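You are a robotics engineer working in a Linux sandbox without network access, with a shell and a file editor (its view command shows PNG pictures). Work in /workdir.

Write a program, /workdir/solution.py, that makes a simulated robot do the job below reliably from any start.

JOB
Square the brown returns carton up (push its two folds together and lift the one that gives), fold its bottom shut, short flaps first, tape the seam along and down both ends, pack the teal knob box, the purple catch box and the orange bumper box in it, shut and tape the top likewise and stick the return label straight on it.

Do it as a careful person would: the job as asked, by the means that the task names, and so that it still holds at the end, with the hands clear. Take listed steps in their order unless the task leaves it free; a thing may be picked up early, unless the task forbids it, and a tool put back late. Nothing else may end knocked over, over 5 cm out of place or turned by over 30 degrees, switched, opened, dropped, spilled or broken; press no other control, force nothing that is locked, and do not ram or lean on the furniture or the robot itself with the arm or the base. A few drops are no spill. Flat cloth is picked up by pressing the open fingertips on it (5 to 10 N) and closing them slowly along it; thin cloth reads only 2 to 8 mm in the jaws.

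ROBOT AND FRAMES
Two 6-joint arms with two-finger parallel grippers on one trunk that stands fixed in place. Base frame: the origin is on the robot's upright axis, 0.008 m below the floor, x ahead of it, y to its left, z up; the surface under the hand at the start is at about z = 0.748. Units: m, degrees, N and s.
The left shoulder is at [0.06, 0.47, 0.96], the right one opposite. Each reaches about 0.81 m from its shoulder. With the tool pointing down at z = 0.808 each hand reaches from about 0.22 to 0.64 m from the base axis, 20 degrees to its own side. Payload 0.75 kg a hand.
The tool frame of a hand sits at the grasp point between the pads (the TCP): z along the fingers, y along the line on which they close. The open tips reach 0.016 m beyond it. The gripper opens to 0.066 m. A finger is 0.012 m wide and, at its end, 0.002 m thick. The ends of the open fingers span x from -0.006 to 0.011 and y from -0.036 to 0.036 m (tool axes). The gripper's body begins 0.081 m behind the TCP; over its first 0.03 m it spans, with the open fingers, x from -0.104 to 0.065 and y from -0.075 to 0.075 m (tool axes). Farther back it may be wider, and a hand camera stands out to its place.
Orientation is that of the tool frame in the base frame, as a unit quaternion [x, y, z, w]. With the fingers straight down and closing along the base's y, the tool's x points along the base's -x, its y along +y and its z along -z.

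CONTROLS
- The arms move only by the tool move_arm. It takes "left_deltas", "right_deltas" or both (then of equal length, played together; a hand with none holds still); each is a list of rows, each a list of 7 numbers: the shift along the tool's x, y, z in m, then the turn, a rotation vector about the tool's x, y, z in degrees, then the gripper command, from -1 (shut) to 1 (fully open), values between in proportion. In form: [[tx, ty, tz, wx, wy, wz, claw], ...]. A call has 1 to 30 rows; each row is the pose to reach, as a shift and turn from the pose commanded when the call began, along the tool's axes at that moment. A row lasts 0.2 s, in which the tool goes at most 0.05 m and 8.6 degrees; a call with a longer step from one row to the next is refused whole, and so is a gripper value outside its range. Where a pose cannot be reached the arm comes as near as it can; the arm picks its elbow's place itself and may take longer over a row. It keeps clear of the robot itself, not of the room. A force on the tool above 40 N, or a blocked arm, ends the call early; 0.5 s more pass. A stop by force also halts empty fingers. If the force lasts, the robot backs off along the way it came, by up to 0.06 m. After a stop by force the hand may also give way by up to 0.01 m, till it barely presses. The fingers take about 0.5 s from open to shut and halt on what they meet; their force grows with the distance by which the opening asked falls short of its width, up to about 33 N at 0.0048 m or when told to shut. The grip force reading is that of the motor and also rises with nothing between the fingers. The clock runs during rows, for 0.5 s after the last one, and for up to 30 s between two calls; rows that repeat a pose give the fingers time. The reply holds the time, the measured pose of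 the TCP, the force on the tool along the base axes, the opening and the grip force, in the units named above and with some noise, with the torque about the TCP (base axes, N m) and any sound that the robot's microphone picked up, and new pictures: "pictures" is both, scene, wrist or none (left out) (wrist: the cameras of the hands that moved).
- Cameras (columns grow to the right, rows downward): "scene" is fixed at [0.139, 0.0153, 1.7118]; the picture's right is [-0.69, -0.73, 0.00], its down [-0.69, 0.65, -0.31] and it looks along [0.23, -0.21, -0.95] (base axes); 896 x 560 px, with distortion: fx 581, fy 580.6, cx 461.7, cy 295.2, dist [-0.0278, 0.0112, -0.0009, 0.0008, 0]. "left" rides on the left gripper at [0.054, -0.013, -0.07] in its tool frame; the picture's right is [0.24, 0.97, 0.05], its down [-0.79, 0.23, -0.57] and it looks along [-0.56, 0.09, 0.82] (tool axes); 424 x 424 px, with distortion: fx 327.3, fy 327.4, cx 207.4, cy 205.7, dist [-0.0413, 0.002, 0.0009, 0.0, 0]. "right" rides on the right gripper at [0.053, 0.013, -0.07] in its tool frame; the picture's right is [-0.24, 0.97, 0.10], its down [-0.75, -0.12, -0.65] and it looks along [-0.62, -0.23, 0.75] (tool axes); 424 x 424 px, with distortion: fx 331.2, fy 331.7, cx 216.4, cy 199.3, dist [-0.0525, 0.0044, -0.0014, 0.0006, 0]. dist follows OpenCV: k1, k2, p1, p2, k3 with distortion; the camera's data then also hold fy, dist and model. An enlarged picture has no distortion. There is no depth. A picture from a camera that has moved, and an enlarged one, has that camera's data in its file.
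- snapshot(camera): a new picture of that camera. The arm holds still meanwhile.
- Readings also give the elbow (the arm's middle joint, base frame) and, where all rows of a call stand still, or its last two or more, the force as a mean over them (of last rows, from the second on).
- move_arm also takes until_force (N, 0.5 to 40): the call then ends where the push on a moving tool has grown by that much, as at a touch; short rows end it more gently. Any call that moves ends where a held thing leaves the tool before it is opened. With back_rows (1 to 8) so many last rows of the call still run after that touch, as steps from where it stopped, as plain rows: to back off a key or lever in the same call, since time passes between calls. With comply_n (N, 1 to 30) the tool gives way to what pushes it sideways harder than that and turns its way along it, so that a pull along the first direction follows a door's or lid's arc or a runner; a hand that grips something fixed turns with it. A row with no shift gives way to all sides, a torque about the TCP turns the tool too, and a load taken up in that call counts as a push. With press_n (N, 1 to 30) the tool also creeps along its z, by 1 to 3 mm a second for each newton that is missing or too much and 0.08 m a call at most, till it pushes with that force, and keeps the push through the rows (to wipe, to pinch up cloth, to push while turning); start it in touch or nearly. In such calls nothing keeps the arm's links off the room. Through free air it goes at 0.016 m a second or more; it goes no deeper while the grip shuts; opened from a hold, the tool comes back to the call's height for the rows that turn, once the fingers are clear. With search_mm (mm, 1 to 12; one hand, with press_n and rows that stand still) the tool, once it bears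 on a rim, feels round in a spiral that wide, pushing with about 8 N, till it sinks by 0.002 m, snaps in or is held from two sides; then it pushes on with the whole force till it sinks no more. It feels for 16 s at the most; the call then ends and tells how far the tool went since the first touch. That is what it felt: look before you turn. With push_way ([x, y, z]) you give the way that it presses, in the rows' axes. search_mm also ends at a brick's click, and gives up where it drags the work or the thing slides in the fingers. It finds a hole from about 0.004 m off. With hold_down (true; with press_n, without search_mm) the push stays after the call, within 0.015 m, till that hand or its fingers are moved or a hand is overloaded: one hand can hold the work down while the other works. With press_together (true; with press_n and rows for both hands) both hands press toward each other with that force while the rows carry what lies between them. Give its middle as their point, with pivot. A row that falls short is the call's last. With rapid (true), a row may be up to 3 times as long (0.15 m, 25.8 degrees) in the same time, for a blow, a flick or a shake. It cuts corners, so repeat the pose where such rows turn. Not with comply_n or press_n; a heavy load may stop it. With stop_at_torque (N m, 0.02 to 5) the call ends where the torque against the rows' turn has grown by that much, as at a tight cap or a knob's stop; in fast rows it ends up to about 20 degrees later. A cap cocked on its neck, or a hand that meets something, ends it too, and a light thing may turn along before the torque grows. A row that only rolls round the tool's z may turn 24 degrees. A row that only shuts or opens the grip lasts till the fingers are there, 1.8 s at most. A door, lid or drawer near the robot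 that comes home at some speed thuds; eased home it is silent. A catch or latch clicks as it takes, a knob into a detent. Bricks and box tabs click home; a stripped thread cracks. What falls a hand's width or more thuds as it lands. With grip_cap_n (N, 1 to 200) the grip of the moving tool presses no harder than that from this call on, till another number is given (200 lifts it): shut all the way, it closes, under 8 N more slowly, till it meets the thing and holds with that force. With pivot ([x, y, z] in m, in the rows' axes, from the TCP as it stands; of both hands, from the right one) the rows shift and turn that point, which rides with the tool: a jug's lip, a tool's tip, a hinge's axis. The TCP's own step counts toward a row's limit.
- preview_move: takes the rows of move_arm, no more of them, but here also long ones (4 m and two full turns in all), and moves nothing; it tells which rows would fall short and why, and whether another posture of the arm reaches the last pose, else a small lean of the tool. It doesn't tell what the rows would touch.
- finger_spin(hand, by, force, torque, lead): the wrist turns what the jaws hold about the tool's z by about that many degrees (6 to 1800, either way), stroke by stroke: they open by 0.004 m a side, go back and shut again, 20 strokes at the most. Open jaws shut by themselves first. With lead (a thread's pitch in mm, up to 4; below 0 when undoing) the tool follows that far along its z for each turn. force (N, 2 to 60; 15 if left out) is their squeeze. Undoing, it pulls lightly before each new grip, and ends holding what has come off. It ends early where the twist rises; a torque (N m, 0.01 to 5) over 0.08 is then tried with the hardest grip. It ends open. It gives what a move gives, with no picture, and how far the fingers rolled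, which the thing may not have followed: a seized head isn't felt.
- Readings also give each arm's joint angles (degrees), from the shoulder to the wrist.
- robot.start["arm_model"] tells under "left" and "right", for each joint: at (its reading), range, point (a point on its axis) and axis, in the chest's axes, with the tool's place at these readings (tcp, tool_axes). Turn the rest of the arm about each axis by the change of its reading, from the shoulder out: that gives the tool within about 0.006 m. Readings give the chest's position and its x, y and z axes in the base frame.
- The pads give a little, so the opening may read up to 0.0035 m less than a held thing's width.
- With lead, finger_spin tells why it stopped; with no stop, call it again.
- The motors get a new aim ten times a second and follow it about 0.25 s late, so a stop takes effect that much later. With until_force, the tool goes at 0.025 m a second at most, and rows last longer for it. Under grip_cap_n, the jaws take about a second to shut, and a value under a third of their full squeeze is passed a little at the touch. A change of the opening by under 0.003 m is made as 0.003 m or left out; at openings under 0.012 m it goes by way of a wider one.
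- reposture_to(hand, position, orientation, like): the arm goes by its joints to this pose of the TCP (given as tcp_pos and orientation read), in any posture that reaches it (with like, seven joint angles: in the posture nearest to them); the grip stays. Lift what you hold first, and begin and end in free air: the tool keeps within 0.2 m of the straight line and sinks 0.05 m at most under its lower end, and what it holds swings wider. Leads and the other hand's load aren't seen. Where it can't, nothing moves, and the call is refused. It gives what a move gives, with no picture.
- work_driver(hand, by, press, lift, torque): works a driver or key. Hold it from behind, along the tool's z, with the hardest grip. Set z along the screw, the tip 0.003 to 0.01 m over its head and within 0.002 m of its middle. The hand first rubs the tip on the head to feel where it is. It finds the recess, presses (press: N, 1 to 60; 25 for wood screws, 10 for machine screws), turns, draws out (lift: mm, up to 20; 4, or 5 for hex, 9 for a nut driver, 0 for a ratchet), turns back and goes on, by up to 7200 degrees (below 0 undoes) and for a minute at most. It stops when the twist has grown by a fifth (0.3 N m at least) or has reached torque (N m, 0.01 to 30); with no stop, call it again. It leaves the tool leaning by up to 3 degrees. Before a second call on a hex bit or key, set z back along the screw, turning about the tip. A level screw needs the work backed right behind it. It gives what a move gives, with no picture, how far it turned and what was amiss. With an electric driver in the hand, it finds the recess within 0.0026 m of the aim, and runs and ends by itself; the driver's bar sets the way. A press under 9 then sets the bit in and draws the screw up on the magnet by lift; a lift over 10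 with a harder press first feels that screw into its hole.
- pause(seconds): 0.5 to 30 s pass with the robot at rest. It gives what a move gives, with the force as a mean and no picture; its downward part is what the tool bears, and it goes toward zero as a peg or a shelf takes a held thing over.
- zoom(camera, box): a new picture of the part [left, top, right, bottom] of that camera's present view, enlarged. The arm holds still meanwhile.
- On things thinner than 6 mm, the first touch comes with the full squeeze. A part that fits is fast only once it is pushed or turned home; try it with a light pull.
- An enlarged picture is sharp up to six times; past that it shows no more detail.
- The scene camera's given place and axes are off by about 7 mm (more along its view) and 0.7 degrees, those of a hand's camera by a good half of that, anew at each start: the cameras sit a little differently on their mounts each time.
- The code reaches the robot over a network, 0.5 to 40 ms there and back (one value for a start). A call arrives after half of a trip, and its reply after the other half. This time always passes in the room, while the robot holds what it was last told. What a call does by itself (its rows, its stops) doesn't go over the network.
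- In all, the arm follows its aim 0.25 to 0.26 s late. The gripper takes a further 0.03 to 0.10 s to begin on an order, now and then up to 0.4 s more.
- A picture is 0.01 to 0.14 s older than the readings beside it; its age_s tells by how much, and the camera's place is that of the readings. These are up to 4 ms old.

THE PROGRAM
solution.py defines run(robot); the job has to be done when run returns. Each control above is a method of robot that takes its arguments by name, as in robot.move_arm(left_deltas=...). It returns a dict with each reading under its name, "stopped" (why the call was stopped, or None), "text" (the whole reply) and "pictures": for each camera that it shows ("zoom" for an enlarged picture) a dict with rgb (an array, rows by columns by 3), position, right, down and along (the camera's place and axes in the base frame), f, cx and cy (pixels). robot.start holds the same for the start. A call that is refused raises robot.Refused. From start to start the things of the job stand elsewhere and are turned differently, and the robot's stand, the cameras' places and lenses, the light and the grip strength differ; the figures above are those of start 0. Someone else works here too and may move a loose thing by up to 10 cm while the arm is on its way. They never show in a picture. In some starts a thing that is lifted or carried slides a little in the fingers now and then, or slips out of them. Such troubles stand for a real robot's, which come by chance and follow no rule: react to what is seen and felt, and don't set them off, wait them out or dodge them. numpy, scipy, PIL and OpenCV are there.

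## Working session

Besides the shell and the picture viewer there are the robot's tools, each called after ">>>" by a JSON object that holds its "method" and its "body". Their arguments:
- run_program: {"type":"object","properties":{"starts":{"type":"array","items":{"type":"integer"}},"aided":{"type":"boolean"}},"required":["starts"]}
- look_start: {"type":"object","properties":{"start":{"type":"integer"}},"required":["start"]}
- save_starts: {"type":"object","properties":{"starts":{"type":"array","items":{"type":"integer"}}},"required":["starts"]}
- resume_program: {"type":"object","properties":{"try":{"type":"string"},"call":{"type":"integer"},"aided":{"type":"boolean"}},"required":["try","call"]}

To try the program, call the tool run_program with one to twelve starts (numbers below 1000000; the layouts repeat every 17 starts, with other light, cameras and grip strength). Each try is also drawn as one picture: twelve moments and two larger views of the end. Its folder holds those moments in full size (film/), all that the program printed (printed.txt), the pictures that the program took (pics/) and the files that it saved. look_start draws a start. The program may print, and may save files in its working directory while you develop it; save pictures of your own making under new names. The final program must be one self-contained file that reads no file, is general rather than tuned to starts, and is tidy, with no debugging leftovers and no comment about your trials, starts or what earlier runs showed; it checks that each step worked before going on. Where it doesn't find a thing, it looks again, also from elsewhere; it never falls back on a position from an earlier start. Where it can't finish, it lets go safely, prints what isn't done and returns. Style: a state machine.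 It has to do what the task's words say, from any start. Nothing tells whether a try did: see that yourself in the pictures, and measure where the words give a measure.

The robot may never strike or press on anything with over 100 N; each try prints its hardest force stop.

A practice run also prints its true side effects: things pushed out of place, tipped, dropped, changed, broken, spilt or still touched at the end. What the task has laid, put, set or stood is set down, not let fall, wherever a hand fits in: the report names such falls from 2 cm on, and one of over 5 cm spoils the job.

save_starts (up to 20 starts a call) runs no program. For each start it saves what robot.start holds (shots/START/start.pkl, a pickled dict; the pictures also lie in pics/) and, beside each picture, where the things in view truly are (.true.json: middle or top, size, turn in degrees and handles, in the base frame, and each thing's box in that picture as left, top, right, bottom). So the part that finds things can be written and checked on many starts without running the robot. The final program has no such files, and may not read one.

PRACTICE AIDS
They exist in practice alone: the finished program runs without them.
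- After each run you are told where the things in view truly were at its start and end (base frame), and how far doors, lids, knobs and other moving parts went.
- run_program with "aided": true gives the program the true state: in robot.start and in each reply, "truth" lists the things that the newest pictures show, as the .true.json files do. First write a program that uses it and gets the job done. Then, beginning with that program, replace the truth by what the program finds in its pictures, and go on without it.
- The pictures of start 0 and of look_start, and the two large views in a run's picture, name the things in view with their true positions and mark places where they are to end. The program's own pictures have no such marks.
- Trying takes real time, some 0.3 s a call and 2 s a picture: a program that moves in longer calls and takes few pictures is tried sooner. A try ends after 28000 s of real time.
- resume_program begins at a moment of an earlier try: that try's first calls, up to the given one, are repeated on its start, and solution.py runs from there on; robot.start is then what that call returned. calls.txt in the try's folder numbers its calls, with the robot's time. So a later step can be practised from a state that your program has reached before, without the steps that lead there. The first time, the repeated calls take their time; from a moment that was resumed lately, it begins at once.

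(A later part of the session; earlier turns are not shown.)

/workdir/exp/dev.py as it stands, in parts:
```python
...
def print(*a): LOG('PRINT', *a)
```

```bash
cd /workdir && for d in runs/100_* runs/097_*; do echo -n "${d##*/} "; awk '/STATE SQUARE/{f=1} f&&/carton \(/{print; exit}' $d/log.txt | cut -c1-150; echo; done | grep -v '^$'; sed -n '/STATE SQUARE/,/RECOVER/p' runs/100_start605/log.txt | cut -c1-170 | head -20; cat _e.py; cat ed.py | head -60
```

```text
100_start523 [126 240] carton (0.414 -0.123 -93 0.738 80 0 0 0 0) 0.344 | LW=80 [0.415, -0.124, 0.74] y-93.0 t0
100_start600 [97 196] carton (0.419 -0.230 -92 0.738 93 0 0 0 0) 0.361 | LW=93 [0.419, -0.232, 0.737] y-93.0 t0
100_start601 [93 202] carton (0.356 -0.157 -89 0.737 93 0 0 0 0) 0.396 | LW=93 [0.359, -0.16, 0.738] y-90.0 t0
100_start602 [104 200] carton (0.400 -0.083 -72 0.737 93 0 0 0 0) 0.404 | LW=93 [0.405, -0.084, 0.738] y-72.0 t0
100_start603 [111 209] carton (0.389 -0.016 -80 0.749 93 0 0 0 0) 0.345 | LW=93 [0.391, -0.017, 0.751] y-80.0 t0
100_start604 [85 177] carton (0.326 -0.103 -81 0.746 92 0 0 0 0) 0.331 | LW=93 [0.324, -0.1, 0.752] y-81.0 t0
100_start605 [82 179] carton (0.451 -0.160 -106 0.745 80 0 0 0 0) 0.406 | LW=79 [0.448, -0.158, 0.748] y-105.0 t0
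100_start606 [99 207] carton (0.377 -0.105 -87 0.742 93 0 0 0 0) 0.371 | LW=93 [0.38, -0.107, 0.744] y-87.0 t0
100_start607 [124 240] carton (0.359 -0.171 -82 0.741 93 0 0 0 0) 0.328 | LW=93 [0.363, -0.17, 0.744] y-81.0 t0
100_start608 [196 343] carton (0.412 -0.105 -92 0.738 93 0 0 0 0) 0.43 | LW=93 [0.412, -0.105, 0.74] y-92.0 t0
100_start609 [80 175] carton (0.392 -0.107 -91 0.745 93 0 0 0 0) 0.4 | LW=93 [0.396, -0.105, 0.744] y-91.0 t0
100_start610 [85 176] carton (0.343 -0.225 -91 0.730 82 0 0 0 0) 0.361 | LW=81 [0.345, -0.22, 0.735] y-90.0 t0
097_start247 [90 185] carton (0.331 -0.108 -80 0.746 93 0 0 0 0) 0.41 | LW=93 [0.329, -0.103, 0.752] y-79.0 t0
097_start303 [86 180] carton (0.404 -0.106 -92 0.746 93 0 0 0 0) 0.334 | LW=93 [0.408, -0.104, 0.744] y-91.0 t0
097_start304 [87 189] carton (0.348 -0.212 -91 0.731 93 0 0 0 0) 0.358 | LW=93 [0.349, -0.206, 0.735] y-91.0 t0
097_start312 [107 214] carton (0.361 -0.157 -88 0.736 93 0 0 0 0) 0.297 | LW=92 [0.363, -0.158, 0.738] y-89.0 t0
097_start315 [86 183] carton (0.330 -0.106 -80 0.748 92 0 0 0 0) 0.351 | LW=93 [0.329, -0.103, 0.752] y-79.0 t0
097_start316 [83 187] carton (0.461 -0.160 -106 0.745 94 0 0 0 0) 0.33 | LW=93 [0.458, -0.158, 0.748] y-106.0 t0
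097_start510 [69 141] carton (0.351 -0.178 -75 0.749 91 0 0 0 0) 0.378 | LW=91 [0.35, -0.178, 0.75] y-75.0 t0
097_start511 [79 173] carton (0.447 -0.162 -95 0.736 93 0 0 0 0) 0.368 | LW=93 [0.449, -0.159, 0.735] y-95.0 t0
097_start513 [93 180] carton (0.345 -0.093 -90 0.740 86 0 0 0 0) 0.31 | BT=-12 LW=86 [0.344, -0.092, 0.743] y-89.0 t0
097_start514 [99 204] carton (0.341 -0.028 -77 0.744 93 0 0 0 0) 0.301 | LB=5 LW=93 [0.337, -0.031, 0.745] y-77.0 t0
097_start516 [150 268] carton (0.361 -0.156 -88 0.737 93 0 0 0 0) 0.351 | LW=93 [0.363, -0.159, 0.738] y-88.0 t0
097_start519 [84 183] carton (0.330 -0.118 -93 0.748 92 0 0 0 0) 0.355 | LW=93 [0.329, -0.115, 0.752] y-93.0 t0
[65 136] ==== STATE SQUARE
[68 142] T [0,2,1] [-2,-1,-2] | LW=76 [0.45, -0.145, 0.748] y-105.0 t0
[69 143] t [0,2,1] [-2,5,2]
[71 144] T [0,2,1] [-1,8,3] | LW=103 [0.45, -0.145, 0.748] y-105.0 t0
[72 146] t [0,2,1] [-1,11,3]
[73 147] t [0,2,1] [-4,5,-5]
[75 149] T [0,2,1] [1,3,5] | LW=135 [0.453, -0.154, 0.748] y-105.0 t0
[82 179] carton (0.451 -0.160 -106 0.745 80 0 0 0 0) 0.406 | LW=79 [0.448, -0.158, 0.748] y-105.0 t0
[82 179] FAIL square Setback('the carton is not square')
[83 179] T | LW=79 [0.448, -0.158, 0.748] y-105.0 t0
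[83 179] PRINT Setback in SQUARE: the carton is not square
[83 179] ==== STATE RECOVER

def sub(f,*pairs):
    import glob
    f=glob.glob(f'/workdir/src/{f}_*.py')[0] if not f.endswith('.py') else f
    s=open(f).read()
    for a,b in zip(pairs[::2],pairs[1::2]):
        if s.count(a)!=1: print('!! count',s.count(a),f,repr(a[:70])); continue
        s=s.replace(a,b)
    open(f,'w').write(s)
def put(f,text):
    "replace the def/class (same indent and name) by text"
    import glob,re
    f=glob.glob(f'/workdir/src/{f}_*.py')[0]; s=open(f).read(); text=text.strip('\n')+'\n'
    ind,kind,name=re.match(r'( *)(def|class) (\w+)',text).groups()
    m=list(re.finditer(rf'^{ind}{kind} {name}\b.*\n(?:(?:\n*{ind} +.*\n))*',s,re.M))
    if len(m)!=1: return print('!! put',len(m),name)
    open(f,'w').write(s[:m[0].start()]+text+s[m[0].end():])
def cut(f,name,ind=''):
    import glob,re
    f=glob.glob(f'/workdir/src/{f}_*.py')[0]; s=open(f).read()
    s,n=re.subn(rf'^{ind}(def|class) {name}\b.*\n(?:(?:\n*{ind} +.*\n))*\n*','',s,flags=re.M)
    if n!=1: print('!! cut',n,name)
    open(f,'w').write(s)
if __name__=='__main__':
    import sys,re,glob
    s=''.join(open(f).read() for f in sorted(glob.glob('/workdir/src/p[0-9]*.py')))
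    for name in sys.argv[1:]:
        for m in re.finditer(rf'^( *)(?:def|class) {name}\b.*\n(?:(?:\n*\1 +.*\n))*',s,re.M): print(m.group(0))
```

```bash
cd /workdir && cat src/harness.py; cat build.sh; ls exp | head -80; ls runs/100_start605 | head -30
```

```text
# ======== DEV HARNESS
import pickle, time, json, traceback, base64, zlib, io
np.set_printoptions(precision=3, suppress=True, linewidth=220)
_log = open('log.txt', 'w'); _T = {'t': 0, 'n': 0, 'truth': {}, 'views': 0, 'w0': time.time()}
def LOG(*a):
    _log.write(f"[{_T['n']} {_T['t']:.0f}] " + ' '.join(f'{x:.3g}' if isinstance(x, (float, np.floating)) else '(' + ' '.join(f'{v:.3f}' if abs(v) < 2 and v else f'{v:.0f}' for v in x.ravel()) + ')' if isinstance(x, np.ndarray) else str(x) for x in a) + (TELL(a) if a[0] in ('carton', 'find', 'T') else '') + '\n'); _log.flush()
def TELL(a):
    T = _T['truth']; o = []
    if a[0] == 'find':
        t = T.get({FLAT: 'c', GUN: 'red tape gun'}.get(a[1], a[1]))
        return f" | {t['centre']} {t['yaw']}" if t else ''
    for k, t in T.items():
        if 'now' in t and k[:2] == 'c ' and abs(t['now']) > 1.5 and 'back wall' not in k and 'right wall' not in k: o.append(''.join(w[0] for w in k.split()[1:3]).upper() + f"={t['now']:.0f}")
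        elif k == 'c': o.append(f"{t['centre']} y{t['yaw']} t{t['tilt']}")
    return ' | ' + ' '.join(sorted(o)) if o else ''
def TRACE(mover, bench, shot=False, at=None):
    e = [((mover.true_pose(h)[0] - mover.arms[h].pose[0]) * 1000).round() + 0.0 for h in HANDS]
    if shot: bench.eyes.scene((mover.true_pose(LEFT)[0] + mover.true_pose(RIGHT)[0]) / 2 if at is None else at, 0.25)
    g, c, o = _T['truth'].get('red tape gun'), _T['truth'].get('c'), []
    if shot and g and c and mover.arms[RIGHT].cargo.name == GUN:
        k = bench.things[CARTON]; yaw = k.yaw + wrap(c['yaw'] - k.yaw, 180); al, ac = heading(yaw), heading(yaw + 90)
        mid = c['centre'] + ac * 0.0768 * np.sign((k.centre - c['centre']) @ ac) + 0.0525 * Z
        u = unit(vec(*g['centre']) - g['handles'][0]); v = unit(np.cross(u, ac)); rol = g['centre'] + 0.1295 * u - 0.0755 * v - mid
        p, ax = mover.true_pose(RIGHT); nom = (p + ax @ HELD_GUN.nose - k.top()) @ k.axes; tr = vec(rol @ al, rol @ ac, rol[2])
        o = ['ROL', str((tr * 1000).round().astype(int).tolist()).replace(' ', ''), 'd', str(((tr - nom) * 1000).round().astype(int).tolist()).replace(' ', ''), f"lean{math.degrees(math.atan2(u @ al, -u[2])) - 10.4:.0f} t{g['tilt']} w{mover.opening(RIGHT) * 1000:.1f} g{mover.reading['right_grasp_force']:.0f}"]
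    LOG('T' if shot else 't', *[str(x.astype(int).tolist()).replace(' ','') for x in e], *o)
class Spy:
    def __init__(s, r):
        s._r = r; s.Refused = r.Refused; s.start = r.start; s.note(r.start)
    def note(s, r):
        _T['t'] = r.get('time_s', _T['t'])
        if r.get('truth'): _T['truth'] = {**_T['truth'], **{t['name'].replace('brown returns carton', 'c').strip(): t for t in r['truth']}}
        if 'left_tcp_pos' in r:
            with open('readings.txt', 'a') as f: f.write(json.dumps([_T['n']] + [r.get(h + k) for h in HANDS for k in ('_tcp_pos', '_force', '_gripper_width')], default=list) + '\n')
        ex = {k: v for k, v in r.items() if not k.startswith(('left_', 'right_', 'chest')) and 'allow' not in k and 'taken' not in k and 'times;' not in k and k not in ('text', 'pictures', 'truth', 'time_s', 'arm_model', 'stops so far') and v is not None}
        if ex: LOG('  !!', ex)
        return r
    def __getattr__(s, name):
        def call(**k):
            _T['n'] += 1
            if name in ('move_arm', 'pause'): _T['truth'] = {}
            return s.note(getattr(s._r, name)(**k))
        return call
def DUMP(tag, views, **extra):
    out = []
    for v in views:
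        d = dict(v.__dict__); d['fields'] = {}; d['rgb'] = cv2.imencode('.png', v.rgb)[1]; out.append(d)
    if 'others' in extra: extra['others'] = [tuple(s) for s in extra['others']]
    pickle.dump((out, extra), open(f"look_{_T['n']:03d}_{tag}.pkl", 'wb'))
_view = Eyes.view
def _view2(s, *a):
    v = _view(s, *a); v.truth = _T['truth']; return v
Eyes.view = _view2
class _P(pickle.Pickler):
    def persistent_id(s, o):
        if isinstance(o, Spy): return ('robot',)
        if o is EMPTY: return ('g', 'EMPTY')
        if isinstance(o, type) and globals().get(o.__name__) is o: return ('g', o.__name__)
        if isinstance(o, Thing): return ('thing', o.name, o.params)
        if isinstance(o, np.ndarray) and (o.dtype == np.uint8 or o.dtype == np.float32 and o.size > 10000): return ('img', o.shape)
class _U(pickle.Unpickler):
    def persistent_load(s, k):
        if k[0] == 'robot': return s.robot
        if k[0] == 'g': return globals()[k[1]]
        if k[0] == 'img': return np.zeros(k[1], np.uint8)
        t = things_of_the_job()[k[1]]; t.params = k[2]; return t
def SAVE(tag, obj):
    with open(f"state_{_T['n']:03d}.pkl", 'wb') as f: _P(f).dump((_T['n'], tag, obj))
    LOG('==== STATE', tag)
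def RESTORE(robot):
    u = _U(io.BytesIO(zlib.decompress(base64.b64decode(STATE)))); u.robot = robot; _T['n'], tag, obj = u.load(); return tag, obj
_S = []
def SPOT(*a):
    if a: return _S.append(float(a[0]))
    o = _S.copy(); _S.clear(); return o
_play = Mover.play
def _play2(s, steps, *a, **k):
    _play(s, steps, *a, **k)
    if 'left_moment' in s.reading:
        with open('kp.txt', 'a') as f:
            for h in steps:
                p, ax = s.arms[h].sent; qr = s.read_joints(h)
                f.write(json.dumps([h, nearest(inverse(h, p + TIPS_PAST_TCP * ax[:, 2], ax), qr), qr, s.reading[h + '_force'], s.reading[h + '_moment'], _T['n']], default=list) + '\n')
Mover.play = _play2
#!/bin/bash
# build.sh STOPSTATE [state.pkl] [extra.py] -> solution.py (dev)
cd /workdir; cat src/p?_*.py src/p9?_*.py src/harness.py > solution.py
python3 -c "
import sys,zlib,base64
print('STATE =', repr(base64.b64encode(zlib.compress(open(sys.argv[1],'rb').read()))) if len(sys.argv)>1 and sys.argv[1]!='-' else None)" $2 >> solution.py
echo "STOP = '$1'" >> solution.py
cat exp/dev.py $3 >> solution.py; python3 -m py_compile solution.py
ba.py
c1.py
dev.py
e1.py
e10.py
e11.py
e12.py
e13.py
e14.py
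e15.py
e16.py
e17.py
e18.py
e19.py
e2.py
e20.py
e21.py
e22.py
e23.py
e24.py
e25.py
e26.py
e27.py
e28.py
e3.py
e4.py
e5.py
e6.py
e7.py
e8.py
e9.py
fric.py
g1.py
kp.py
probe.py
t.py
t_523.py
t_523b.py
t_bear.py
t_carton.py
t_ends.py
t_find.py
t_gap.py
t_gun.py
t_gun2.py
t_incarton.py
t_label.py
t_lay.py
t_left.py
t_open.py
t_open2.py
t_packed.py
t_right.py
t_spread.py
t_walls.py
x.py
x1.py
x2.py
x3.py
calls.txt
film
film.png
kp.txt
log.txt
look_028_survey.pkl
look_032_teal.pkl
look_045_flat.pkl
look_051_flat.pkl
look_082_carton.pkl
look_097_carton.pkl
look_139_carton.pkl
look_169_carton.pkl
pics
printed.txt
readings.txt
solution.py
state_000.pkl
state_028.pkl
state_047.pkl
state_065.pkl
state_083.pkl
state_093.pkl
state_123.pkl
state_135.pkl
state_153.pkl
state_165.pkl
state_189.pkl
state_202.pkl
state_213.pkl
```

```bash
cd /workdir && for s in 605:74:79 610:77:82 523:118:123 604:77:82 600:89:94; do IFS=: read a b c <<< $s; echo $a; python3 - <<EOF
import json
for l in open('runs/100_start$a/readings.txt'):
    r=json.loads(l)
    if $b<=r[0]<$c: print(r[0], r[4], r[5], r[6])
EOF
done; cat exp/dev.py
```

```text
605
74 [0.4433, -0.1632, 0.8728] [-8.4, -9.0, 14.7] 0.0207
76 [0.4442, -0.1627, 0.8725] [-7.6, -6.6, 12.7] 0.0205
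77 [0.403, -0.2991, 0.9105] [9.5, 3.6, -1.1] 0.0202
78 [0.3967, -0.3203, 0.9592] [1.2, 0.2, -6.2] 0.0202
610
77 [0.3229, -0.2244, 0.8626] [-11.6, -15.5, 29.2] 0.0206
79 [0.3236, -0.2229, 0.8629] [-9.8, -13.9, 25.7] 0.0202
80 [0.3254, -0.3604, 0.9008] [2.1, 1.4, 5.9] 0.0192
81 [0.3252, -0.3804, 0.9478] [-0.7, 0.6, -5.6] 0.0194
523
118 [0.4159, -0.1275, 0.8674] [-7.1, -9.2, 15.4] 0.0205
120 [0.417, -0.1263, 0.8675] [-4.7, -4.7, 14.9] 0.0205
121 [0.4027, -0.2652, 0.907] [8.7, 4.7, -0.8] 0.02
122 [0.3987, -0.2853, 0.9567] [0.4, 1.2, -5.6] 0.0198
604
77 [0.3226, -0.1222, 0.8702] [-4.4, -7.0, 7.4] 0.0193
79 [0.3226, -0.1217, 0.8702] [-4.5, -6.1, 7.5] 0.0193
80 [0.3461, -0.2594, 0.9133] [7.6, 5.0, -2.9] 0.0196
81 [0.351, -0.2796, 0.963] [0.9, 0.7, -4.4] 0.0196
600
89 [0.4112, -0.2556, 0.8552] [-8.3, -8.2, 10.0] 0.0196
91 [0.4119, -0.2546, 0.8555] [-5.8, -5.6, 7.6] 0.0196
92 [0.4047, -0.3919, 0.9005] [8.4, 0.3, -3.0] 0.0192
93 [0.4043, -0.4131, 0.9503] [0.2, 0.0, -6.1] 0.0192
_sb = Job.set_back
def _sb2(job, state, e):
    LOG('FAIL', '<'.join(f.name for f in traceback.extract_tb(e.__traceback__)[:0:-1] if f.name not in ('play', '_play2', 'require')), repr(e)[:150]); job.bench.eyes.scene(vec(0.42, -0.15, 0.8), 0.4); LOG('T')
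    if not isinstance(e, (Setback, job.mover.robot.Refused)): LOG(traceback.format_exc()[-400:]); return State.DONE
    return _sb(job, state, e)
Job.set_back = _sb2
def run(robot):
    robot = Spy(robot)
    if STATE: tag, job = RESTORE(robot); state = State[tag]
    else: job, state = Job(robot), State.SURVEY
    for _ in range(170):
        SAVE(state.name, job)
        if state.name in (STOP, 'DONE'): break
        state = job.advance(state)
    LOG('TODO', job.to_do)
def print(*a): LOG('PRINT', *a)
```

```bash
cd /workdir && cat src/p4*.py; python3 ed.py Thing
```

```text
# ---------------------------------------------------------------- fitting outlines to pictures

# Points along a thing's edges, the edges' directions there, and the slabs that may hide them.
Outline = namedtuple("Outline", "points tangents slabs")


@functools.cache
def cube_edges(counts):
    rows = [(np.roll(((2 * i + 1) / count - 1, a, b), axis), np.roll(X, axis))
            for axis, count in enumerate(counts) for i in range(count) for a in (-1, 1) for b in (-1, 1)]
    return tuple(map(np.array, zip(*rows)))


def slab_outline(slab, counts):
    """A slab's edges, with `counts` points on each one that runs along its three axes."""
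    points, tangents = cube_edges(counts)
    return Outline(slab.centre + points * slab.half @ slab.axes.T, tangents @ slab.axes.T, [slab])


def line_outline(start, end, count):
    points = start + np.outer((np.arange(count) + 0.5) / count, end - start)
    return Outline(points, np.tile(unit(end - start), (count, 1)), [])


def sheet_outline(slab, counts):
    """The four edges of a thin slab's upper face."""
    corners = [slab.centre + slab.axes @ (slab.half * (a, b, 1)) for a, b in ((1, 1), (-1, 1), (-1, -1), (1, -1))]
    return assemble([line_outline(corners[i - 1], corners[i], counts[1 - i % 2]) for i in range(4)] + [solid(slab)])


def solid(slab):
    return Outline(np.zeros((0, 3)), np.zeros((0, 3)), [slab])


def ring_outline(centre, radius, count):
    spokes = turn(2, np.arange(count) * 360 / count)
    return Outline(centre + radius * spokes[..., 0], spokes[..., 1], [])


def placed(slab, origin, axes):
    return Slab(origin + axes @ slab.centre, axes @ slab.axes, slab.half)


def assemble(parts, origin=np.zeros(3), axes=np.eye(3)):
    """Joins outlines that are given in a thing's own frame and sets them in the base frame."""
    points, tangents, slabs = zip(*parts)
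    return Outline(origin + np.vstack(points) @ axes.T, np.vstack(tangents) @ axes.T,
                   [placed(slab, origin, axes) for slab in itertools.chain(*slabs)])


def edge_field(view, blur):
    """For each pixel, how clearly an edge runs through it, as a vector at twice its angle."""
    blur = round(blur)
    if blur and blur not in view.fields:
        view.fields[blur] = cv2.GaussianBlur(edge_field(view, 0), None, blur)
    elif blur not in view.fields:
        tone = cv2.GaussianBlur(np.log(view.rgb.astype(np.float32) + 25), None, 0.8)
        tone = tone @ np.float32([(0.33, 1.1, -0.8), (0.34, 0, 1.6), (0.33, -1.1, -0.8)])
        tone[..., 1:] = cv2.GaussianBlur(tone[..., 1:], None, 0.8)
        dx, dy = (cv2.Sobel(tone, -1, *order, scale=1 / 8) for order in ((1, 0), (0, 1)))
        xx, yy, xy = (cv2.GaussianBlur(v.sum(2), None, 0.5) for v in (dx * dx, dy * dy, dx * dy))
        around = cv2.dilate(xx + yy, np.ones((5, 5))) + 4 * np.quantile(xx + yy, 0.4) + 2e-4
        view.fields[0] = np.dstack([yy - xx, -2 * xy]) / around[..., None].astype(np.float32)
    return view.fields[blur]


def trace(view, outline, others):
    """The part of an outline that a view shows: which points, their pixels and their directions there."""
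    end_on = abs((unit(outline.points - view.place) * outline.tangents).sum(1)) > 0.95
    seen = view.sees(outline.points, [*outline.slabs, *others]) & ~end_on
    pixels = view.project(outline.points[seen])
    return seen, pixels, unit(view.project(outline.points[seen] + 0.001 * outline.tangents[seen]) - pixels + 1e-9)


def agreement(field, pixels, ways):
    """How well the edges at pixels (tries by points) run along the points' directions."""
    values = cv2.remap(field, pixels.astype(np.float32), None, cv2.INTER_LINEAR)
    return values[..., 0] * (ways[:, 0] ** 2 - ways[:, 1] ** 2) + values[..., 1] * 2 * ways[:, 0] * ways[:, 1]


def pixels_per_metre(view, outline):
    return view.focal[0] / np.linalg.norm(outline.points.mean(0) - view.place)


class Fitter:
    """Fits a model, which turns parameters (x, y, yaw and more) into an outline, to some views."""

    def __init__(self, model, views, others=()):
        self.model, self.views, self.others = model, views, others

    def traces(self, outline):
        traces = [(view, *trace(view, outline, self.others)) for view in self.views]
        return [t for t in traces if t[1].sum() > 3]

    def support(self, params):
        """The mean agreement of the visible edge points, lowered where few are visible."""
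        outline = self.model(params)
        scores = [agreement(edge_field(view, 0), pixels[None], ways)[0]
                  for view, _, pixels, ways in self.traces(outline)]
        return sum(map(np.sum, scores)) / (sum(map(len, scores)) + 0.05 * len(outline.points))

    def doubt(self, params):
        """How much more support another fit may get by chance."""
        return 0.6 / math.sqrt(1 + sum(seen.sum() for _, seen, _, _ in self.traces(self.model(params))))

    def search(self, variants, shifts=np.zeros((1, 3)), blur=0.003, count=1):
        """The best few among variants of the parameters, each tried at all the level shifts."""
        scores = np.zeros((len(variants), len(shifts)))
        for score, params in zip(scores, variants):
            outline = self.model(params)
            for view, seen, _, ways in self.traces(outline):
                scale = pixels_per_metre(view, outline)
                thin = slice(None, None, 1 + len(ways) * len(shifts) // 100000)
                pixels = view.project(outline.points[seen][thin] + shifts[:, None])
                weight = len(ways) * scale ** 0.5
                score += weight * agreement(edge_field(view, blur * scale), pixels, ways[thin]).mean(1)
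        best = []
        for flat in np.argsort(-scores, axis=None)[:3000]:
            variant, shift = divmod(flat, len(shifts))
            params = np.r_[variants[variant][:2] + shifts[shift, :2], variants[variant][2:]]
            if all(np.linalg.norm((params - other)[:3] / (0.015, 0.015, 10)) > 1 for other in best):
                best.append(params)
                if len(best) == count:
                    break
        return best

    def refine(self, params, leeway, reaches=(0.004, 0.003, 0.002, 0.0015, 0.001, 0.001)):
        """Draws the outline onto the nearest edges; `leeway` is how far each parameter may be off."""
        free = np.diag(leeway)[leeway > 0]
        change = np.zeros(len(free))
        for reach in reaches:
            outline = self.model(params + change @ free)
            nudged = np.array([self.model(params + change @ free + 0.01 * step).points for step in free])
            stiffness, pull = np.eye(len(free)), -change
            for view, seen, pixels, ways in self.traces(outline):
                normals = ways[:, ::-1] * (-1, 1)
                width = max(reach * pixels_per_metre(view, outline), 1.2)
                offsets = np.linspace(-2.5, 2.5, 31)[:, None]
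                profile = agreement(edge_field(view, 0), pixels + width * offsets[..., None] * normals, ways)
                weights = np.maximum(profile, 0) ** 3 * np.exp(-offsets ** 2 / 2)
                total = weights.sum(0) + 1e-6
                clarity = weights.max(0) / (weights.max(0) + 0.05) / 3
                rates = ((view.project(nudged[:, seen]) - pixels) * normals).sum(2) / (0.01 * width)
                stiffness += rates * clarity @ rates.T
                pull = pull + rates * clarity @ (1.4 * (weights * offsets).sum(0) / total)
            change += np.linalg.solve(stiffness, pull)
        return params + change @ free

    def locate(self, guesses, leeway, radius, turns=(0,), step=0.004, count=1):
        """The best fit within a radius of some guesses, tried at the given changes of yaw."""
        span = math.ceil(radius / step) * step
        shifts = level_grid((-span, -span), (span + 1e-6,) * 2, 0, step).reshape(-1, 3)
        variants = [guess + by * np.eye(len(guess))[2] for guess in guesses for by in turns]
        return max((self.refine(start, leeway) for start in self.search(variants, shifts, 0.4 * step, count)),
                   key=self.support)


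class Thing:
    """Something on the table: its model, where it was last seen and how it is found.

    `top` is the height of its plainest edges, `yaws` the ways it may be turned, `hue` its
    colour if it is told by that, `enough` how well the views must show it, `least_x` the least x
    at which it is looked for and `stray` how far from where it was last seen.
    """

    def __init__(self, name, model, top, yaws, hue=None, enough=0.42, least_x=0.17, stray=0.25):
        self.name, self.model, self.top, self.yaws, self.hue = name, model, top, yaws, hue
        self.enough, self.least_x, self.stray = enough, least_x, stray
        self.params = None

    @property
    def pose(self):
        return pose_of(self.params)

    @property
    def outline(self):
        return self.model(self.params)

    @property
    def slabs(self):
        return self.outline.slabs

    def guesses(self, views, table, others):
        """Likely parameters, from sliding the outline over the whole table at each yaw."""
        plan = plan_view(views, table + self.top)
        field = cv2.resize(edge_field(plan, 1), None, fx=0.5, fy=0.5, interpolation=cv2.INTER_AREA)
        spots = level_grid(PLAN_LOW - 0.0015, (1, 1), table, 0.003)[:field.shape[0], :field.shape[1]]
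        allowed, scale = spots[..., 0] > self.least_x, 1
        for slab in others:
            allowed &= distance_to(slab, spots) > 0.008
        if self.params is not None:
            allowed &= np.linalg.norm(spots - self.pose[0], axis=2) < self.stray
            scale = self.params[4]
        areas = colour_patches(plan.rgb[::2, ::2], self.hue, allowed) if self.hue else [allowed]
        peaks = []
        for yaw in self.yaws:
            outline = self.model(vec(0, 0, yaw, 0, scale))
            level = (abs(outline.points[:, 2] - self.top) < 0.012) & (abs(outline.tangents[:, 2]) < 0.95)
            reach = math.ceil(abs(outline.points[level, :2]).max() / 0.003)
            down, across, _ = outline.tangents[level].T
            kernel = np.zeros((2 * reach + 1, 2 * reach + 1, 2), np.float32)
            rows, columns = (outline.points[level, :2] / 0.003 + reach).round().astype(int).T
            kernel[rows, columns] = np.c_[across ** 2 - down ** 2, 2 * across * down]
            scores = sum(cv2.filter2D(field[..., i], -1, kernel[..., i]) for i in (0, 1))
            for area in areas:
                best = np.unravel_index(np.where(area, scores, -np.inf).argmax(), scores.shape)
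                peaks.append((scores[best], vec(*spots[best][:2], yaw, table, scale)))
        guesses = []
        for _, guess in sorted(peaks, key=lambda peak: -peak[0]):
            if all(np.linalg.norm((guess - other)[:3] / (0.015, 0.015, 8)) > 1 for other in guesses):
                guesses.append(guess)
        return guesses[:max(len(areas), 4)]

    def find(self, views, table, others):
        """Updates the parameters from the views; tells how well they show the thing (0: not at all)."""
        fitter = Fitter(self.model, views, others)
        leeway = vec(0.01, 0.01, 4, 0, 0.05 if self.hue and self.params is None else 0)
        fit = None if self.params is None else fitter.refine(self.params, leeway)
        if fit is None or fitter.support(fit) < 1.4 * self.enough:
            other = max((fitter.locate([guess], leeway, 0.02) for guess in self.guesses(views, table, others)),
                        key=fitter.support)
            if fit is None or fitter.support(other) > 1.15 * fitter.support(fit):
                fit = other
        LOG("find", self.name, fit, fitter.support(fit))
        if fitter.support(fit) < self.enough:
            return 0
        self.params = fit
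        return fitter.support(fit)
```

```bash
cd /workdir && sed -n '/^\[93 /,/^\[213 /p' runs/100_start605/log.txt | cut -c1-150 | grep -v STATE; cat off.py
```

```text
[93 190] carton (0.450 -0.160 -106 0.745 79 0 0 0 0) 0.411 | LW=79 [0.448, -0.158, 0.748] y-105.0 t0
[93 190] find flat carton (0.502 -0.172 -107 0.745 1.000) 0.109 | [0.448, -0.158, 0.748] -105.0
[93 190]   ease 0.728
[97 198] carton (0.450 -0.160 -105 0.745 80 0 0 0 0) 0.371 | LW=79 [0.448, -0.158, 0.748] y-105.0 t0
[97 198]   ease 0.739
[99 203] T [2,0,2] [-1,1,0] | LW=79 [0.448, -0.158, 0.748] y-105.0 t0
[101 204] T [0,1,0] [0,4,-1] | LW=82 [0.448, -0.158, 0.748] y-105.0 t0
[101 204]   miss -0.000834
[103 206] T [2,-2,4] [0,1,0] | LW=82 [0.448, -0.158, 0.748] y-105.0 t0
[105 208] T [3,0,1] [0,-1,-1] | LW=82 [0.448, -0.158, 0.748] y-105.0 t0
[107 209] T [2,2,0] [-1,5,-2] | LW=82 [0.448, -0.158, 0.748] y-105.0 t0
[107 209]   miss -0.00102
[109 211] T [4,-1,4] [0,1,0] | LW=82 [0.448, -0.158, 0.748] y-105.0 t0
[111 213] T [2,1,1] [-1,0,-1] | LW=82 [0.448, -0.158, 0.748] y-105.0 t0
[113 214] T [0,-1,0] [-1,4,0] | LW=82 [0.448, -0.158, 0.748] y-105.0 t0
[113 214]   miss 0.00138
[115 216] T [3,-2,3] [0,0,0] | LW=82 [0.448, -0.158, 0.748] y-105.0 t0
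[117 218] T [1,0,-1] [0,-1,0] | LW=82 [0.448, -0.158, 0.748] y-105.0 t0
[119 219] T [1,-1,0] [0,5,-1] | LW=82 [0.448, -0.158, 0.748] y-105.0 t0
[119 219]   miss -0.000244
[121 220] T [0,0,0] [-1,9,-1] | LW=85 [0.448, -0.158, 0.748] y-105.0 t0
[121 220]   push 0.204 0.00778
[122 221] FAIL pop_open<open_up Setback('the carton has not opened')
[123 221] T | LW=85 [0.448, -0.158, 0.748] y-105.0 t0
[123 221] PRINT Setback in OPEN_UP: the carton has not opened
[135 236] carton (0.450 -0.160 -106 0.745 85 0 0 0 0) 0.382 | LW=85 [0.448, -0.158, 0.748] y-105.0 t0
[135 236] carton (0.450 -0.160 -106 0.745 85 0 0 0 0) 0.382 | LW=85 [0.448, -0.158, 0.748] y-105.0 t0
[135 236] find flat carton (0.453 -0.157 -107 0.745 1.000) 0.106 | [0.448, -0.158, 0.748] -105.0
[135 236]   ease 0.71
[139 246] carton (0.450 -0.161 -105 0.745 85 0 0 0 0) 0.351 | LW=85 [0.448, -0.158, 0.748] y-105.0 t0
[139 246]   ease 0.736
[141 250] T [2,0,-1] [-1,1,0] | LW=85 [0.448, -0.158, 0.748] y-105.0 t0
[143 252] T [1,0,0] [-1,4,0] | LW=88 [0.448, -0.158, 0.748] y-105.0 t0
[143 252]   miss 0.00102
[145 253] T [2,-2,4] [-1,1,1] | LW=88 [0.448, -0.158, 0.748] y-105.0 t0
[147 255] T [2,-1,2] [0,-1,-1] | LW=88 [0.448, -0.158, 0.748] y-105.0 t0
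[149 256] T [1,1,0] [-1,5,-1] | LW=88 [0.448, -0.158, 0.748] y-105.0 t0
[149 256]   miss -0.000781
[151 258] T [0,0,0] [-2,8,-1] | LW=90 [0.448, -0.158, 0.748] y-105.0 t0
[151 258]   push 0.226 0.00693
[152 259] FAIL pop_open<open_up Setback('the carton has not opened')
[153 259] T | LW=90 [0.449, -0.158, 0.748] y-105.0 t0
[153 259] PRINT Setback in OPEN_UP: the carton has not opened
[165 273] carton (0.451 -0.161 -105 0.745 91 0 0 0 0) 0.384 | LW=90 [0.449, -0.158, 0.748] y-105.0 t0
[165 273] carton (0.451 -0.161 -105 0.745 91 0 0 0 0) 0.384 | LW=90 [0.449, -0.158, 0.748] y-105.0 t0
[165 273] find flat carton (0.512 -0.141 -106 0.745 1.000) 0.148 | [0.449, -0.158, 0.748] -105.0
[165 273]   ease 0.719
[169 284] carton (0.458 -0.161 -108 0.745 83 0 0 0 0) 0.321 | LW=82 [0.456, -0.159, 0.748] y-108.0 t0
[169 284]   ease 0.15
[171 288] T [3,-4,9] [-1,0,-1] | LW=2 [0.528, -0.031, 0.748] y-124.0 t0
[173 290] T [4,-4,12] [-1,5,-2] | LW=2 [0.528, -0.031, 0.748] y-124.0 t0
[173 290]   miss -0.00236
[175 291] T [4,-4,9] [-1,1,0] | LW=2 [0.528, -0.031, 0.748] y-124.0 t0
[177 293] T [3,-3,9] [0,-2,-1] | LW=2 [0.53, -0.034, 0.748] y-125.0 t0
[179 295] T [4,-3,12] [0,5,0] | LW=2 [0.531, -0.036, 0.748] y-125.0 t0
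[179 295]   miss 0.00112
[181 296] T [4,-4,9] [0,1,0] | LW=2 [0.532, -0.036, 0.748] y-125.0 t0
[183 298] T [2,-2,9] [0,-1,-1] | LW=2 [0.534, -0.039, 0.748] y-126.0 t0
[185 299] T [4,-3,12] [-1,4,-1] | LW=2 [0.535, -0.041, 0.748] y-126.0 t0
[185 299]   miss -0.000594
[187 301] T [0,0,0] [-1,9,-1] | LW=2 [0.535, -0.041, 0.748] y-126.0 t0
[187 301]   push 0.00212 0.00781
[188 302] FAIL pop_open<open_up Setback('the carton has not opened')
[189 302] T | LW=2 [0.535, -0.041, 0.748] y-126.0 t0
[189 302] PRINT Setback in OPEN_UP: the carton has not opened
[201 316] carton (0.442 -0.176 -126 0.745 90 0 0 0 0) 0.0922 | LW=16 [0.535, -0.041, 0.748] y-126.0 t0
[201 316] carton (0.442 -0.176 -126 0.745 90 0 0 0 0) 0.0922 | LW=16 [0.535, -0.041, 0.748] y-126.0 t0
[201 316] find flat carton (0.549 -0.037 -125 0.745 1.000) 0.0949 | [0.535, -0.041, 0.748] -126.0
[201 316] FAIL find_carton<recover Setback('the carton was not found')
[202 316] T | LW=16 [0.535, -0.041, 0.748] y-126.0 t0
[202 316] PRINT Setback in RECOVER: the carton was not found
[212 332] carton (0.462 -0.142 -131 0.745 70 0 0 0 0) 0.0792 | LW=16 [0.535, -0.041, 0.748] y-126.0 t0
[212 332] carton (0.462 -0.142 -131 0.745 70 0 0 0 0) 0.0792 | LW=16 [0.535, -0.041, 0.748] y-126.0 t0
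[212 332] find flat carton (0.550 -0.038 -125 0.745 1.000) 0.0975 | [0.535, -0.041, 0.748] -126.0
[212 332] FAIL find_carton<recover Setback('the carton was not found')
[213 332] T | LW=16 [0.535, -0.041, 0.748] y-126.0 t0
import glob,pickle,types,os,sys,time
for _f in sorted(glob.glob('/workdir/src/p[0-9]*.py')): exec(compile(open(_f).read(),_f,'exec'))
np.set_printoptions(precision=3,suppress=True,linewidth=200)
def LOG(*a): pass
def load(path):
    D,extra=pickle.load(open(path,'rb')); V=[]
    for d in D:
        v=View.__new__(View); v.__dict__.update(d); v.rgb=cv2.imdecode(d['rgb'],1); v.fields={}; V.append(v)
    T={}
    for v in V: T.update(v.truth)
    return V,T,extra
def fake(V):
    m=Mover(types.SimpleNamespace(start=None))
    for a in m.arms.values(): a.q=np.zeros(6)
    e=Eyes.__new__(Eyes); e.mover=m; e.mount=np.zeros(6); e.overview=V[-1]; return m,e
def true_table(T):
    o=[T[k]['centre'][2]-d for k,d in(('c',.00175),('c back wall',.0108),('return label',.0751)) if k in T]+[T[k]['foot_top_z'][0] for k in T if 'box' in k]
    return np.mean(o)
def draw(v,outs,size=450,pad=20,others=()):
    P=np.vstack([trace(v,o,others)[1] for o in outs]+[np.zeros((0,2))])
    if len(P)<3: return np.zeros((size,size,3),np.uint8)
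    c=(P.min(0)+P.max(0))/2; k=size/(np.ptp(P,axis=0).max()+2*pad); M=np.array([[k,0,size/2-k*c[0]],[0,k,size/2-k*c[1]]]); im=cv2.warpAffine(v.rgb[...,::-1],M,(size,size),flags=cv2.INTER_CUBIC)
    for p in P: cv2.circle(im,tuple(np.round((M@[*p,1])*4).astype(int)),5,(255,60,0),-1,cv2.LINE_AA,2)
    return im
def sheet(ims,cols,name='/workdir/v/a.jpg'):
    ims=ims+[ims[0]*0]*(-len(ims)%cols); cv2.imwrite(name,np.vstack([np.hstack(ims[i:i+cols]) for i in range(0,len(ims),cols)]))
def best_views(V,o,n): return sorted(V,key=lambda v:-v.sees(o.points).mean()**2*pixels_per_metre(v,o))[:n]
def SPOT(*a): pass
```

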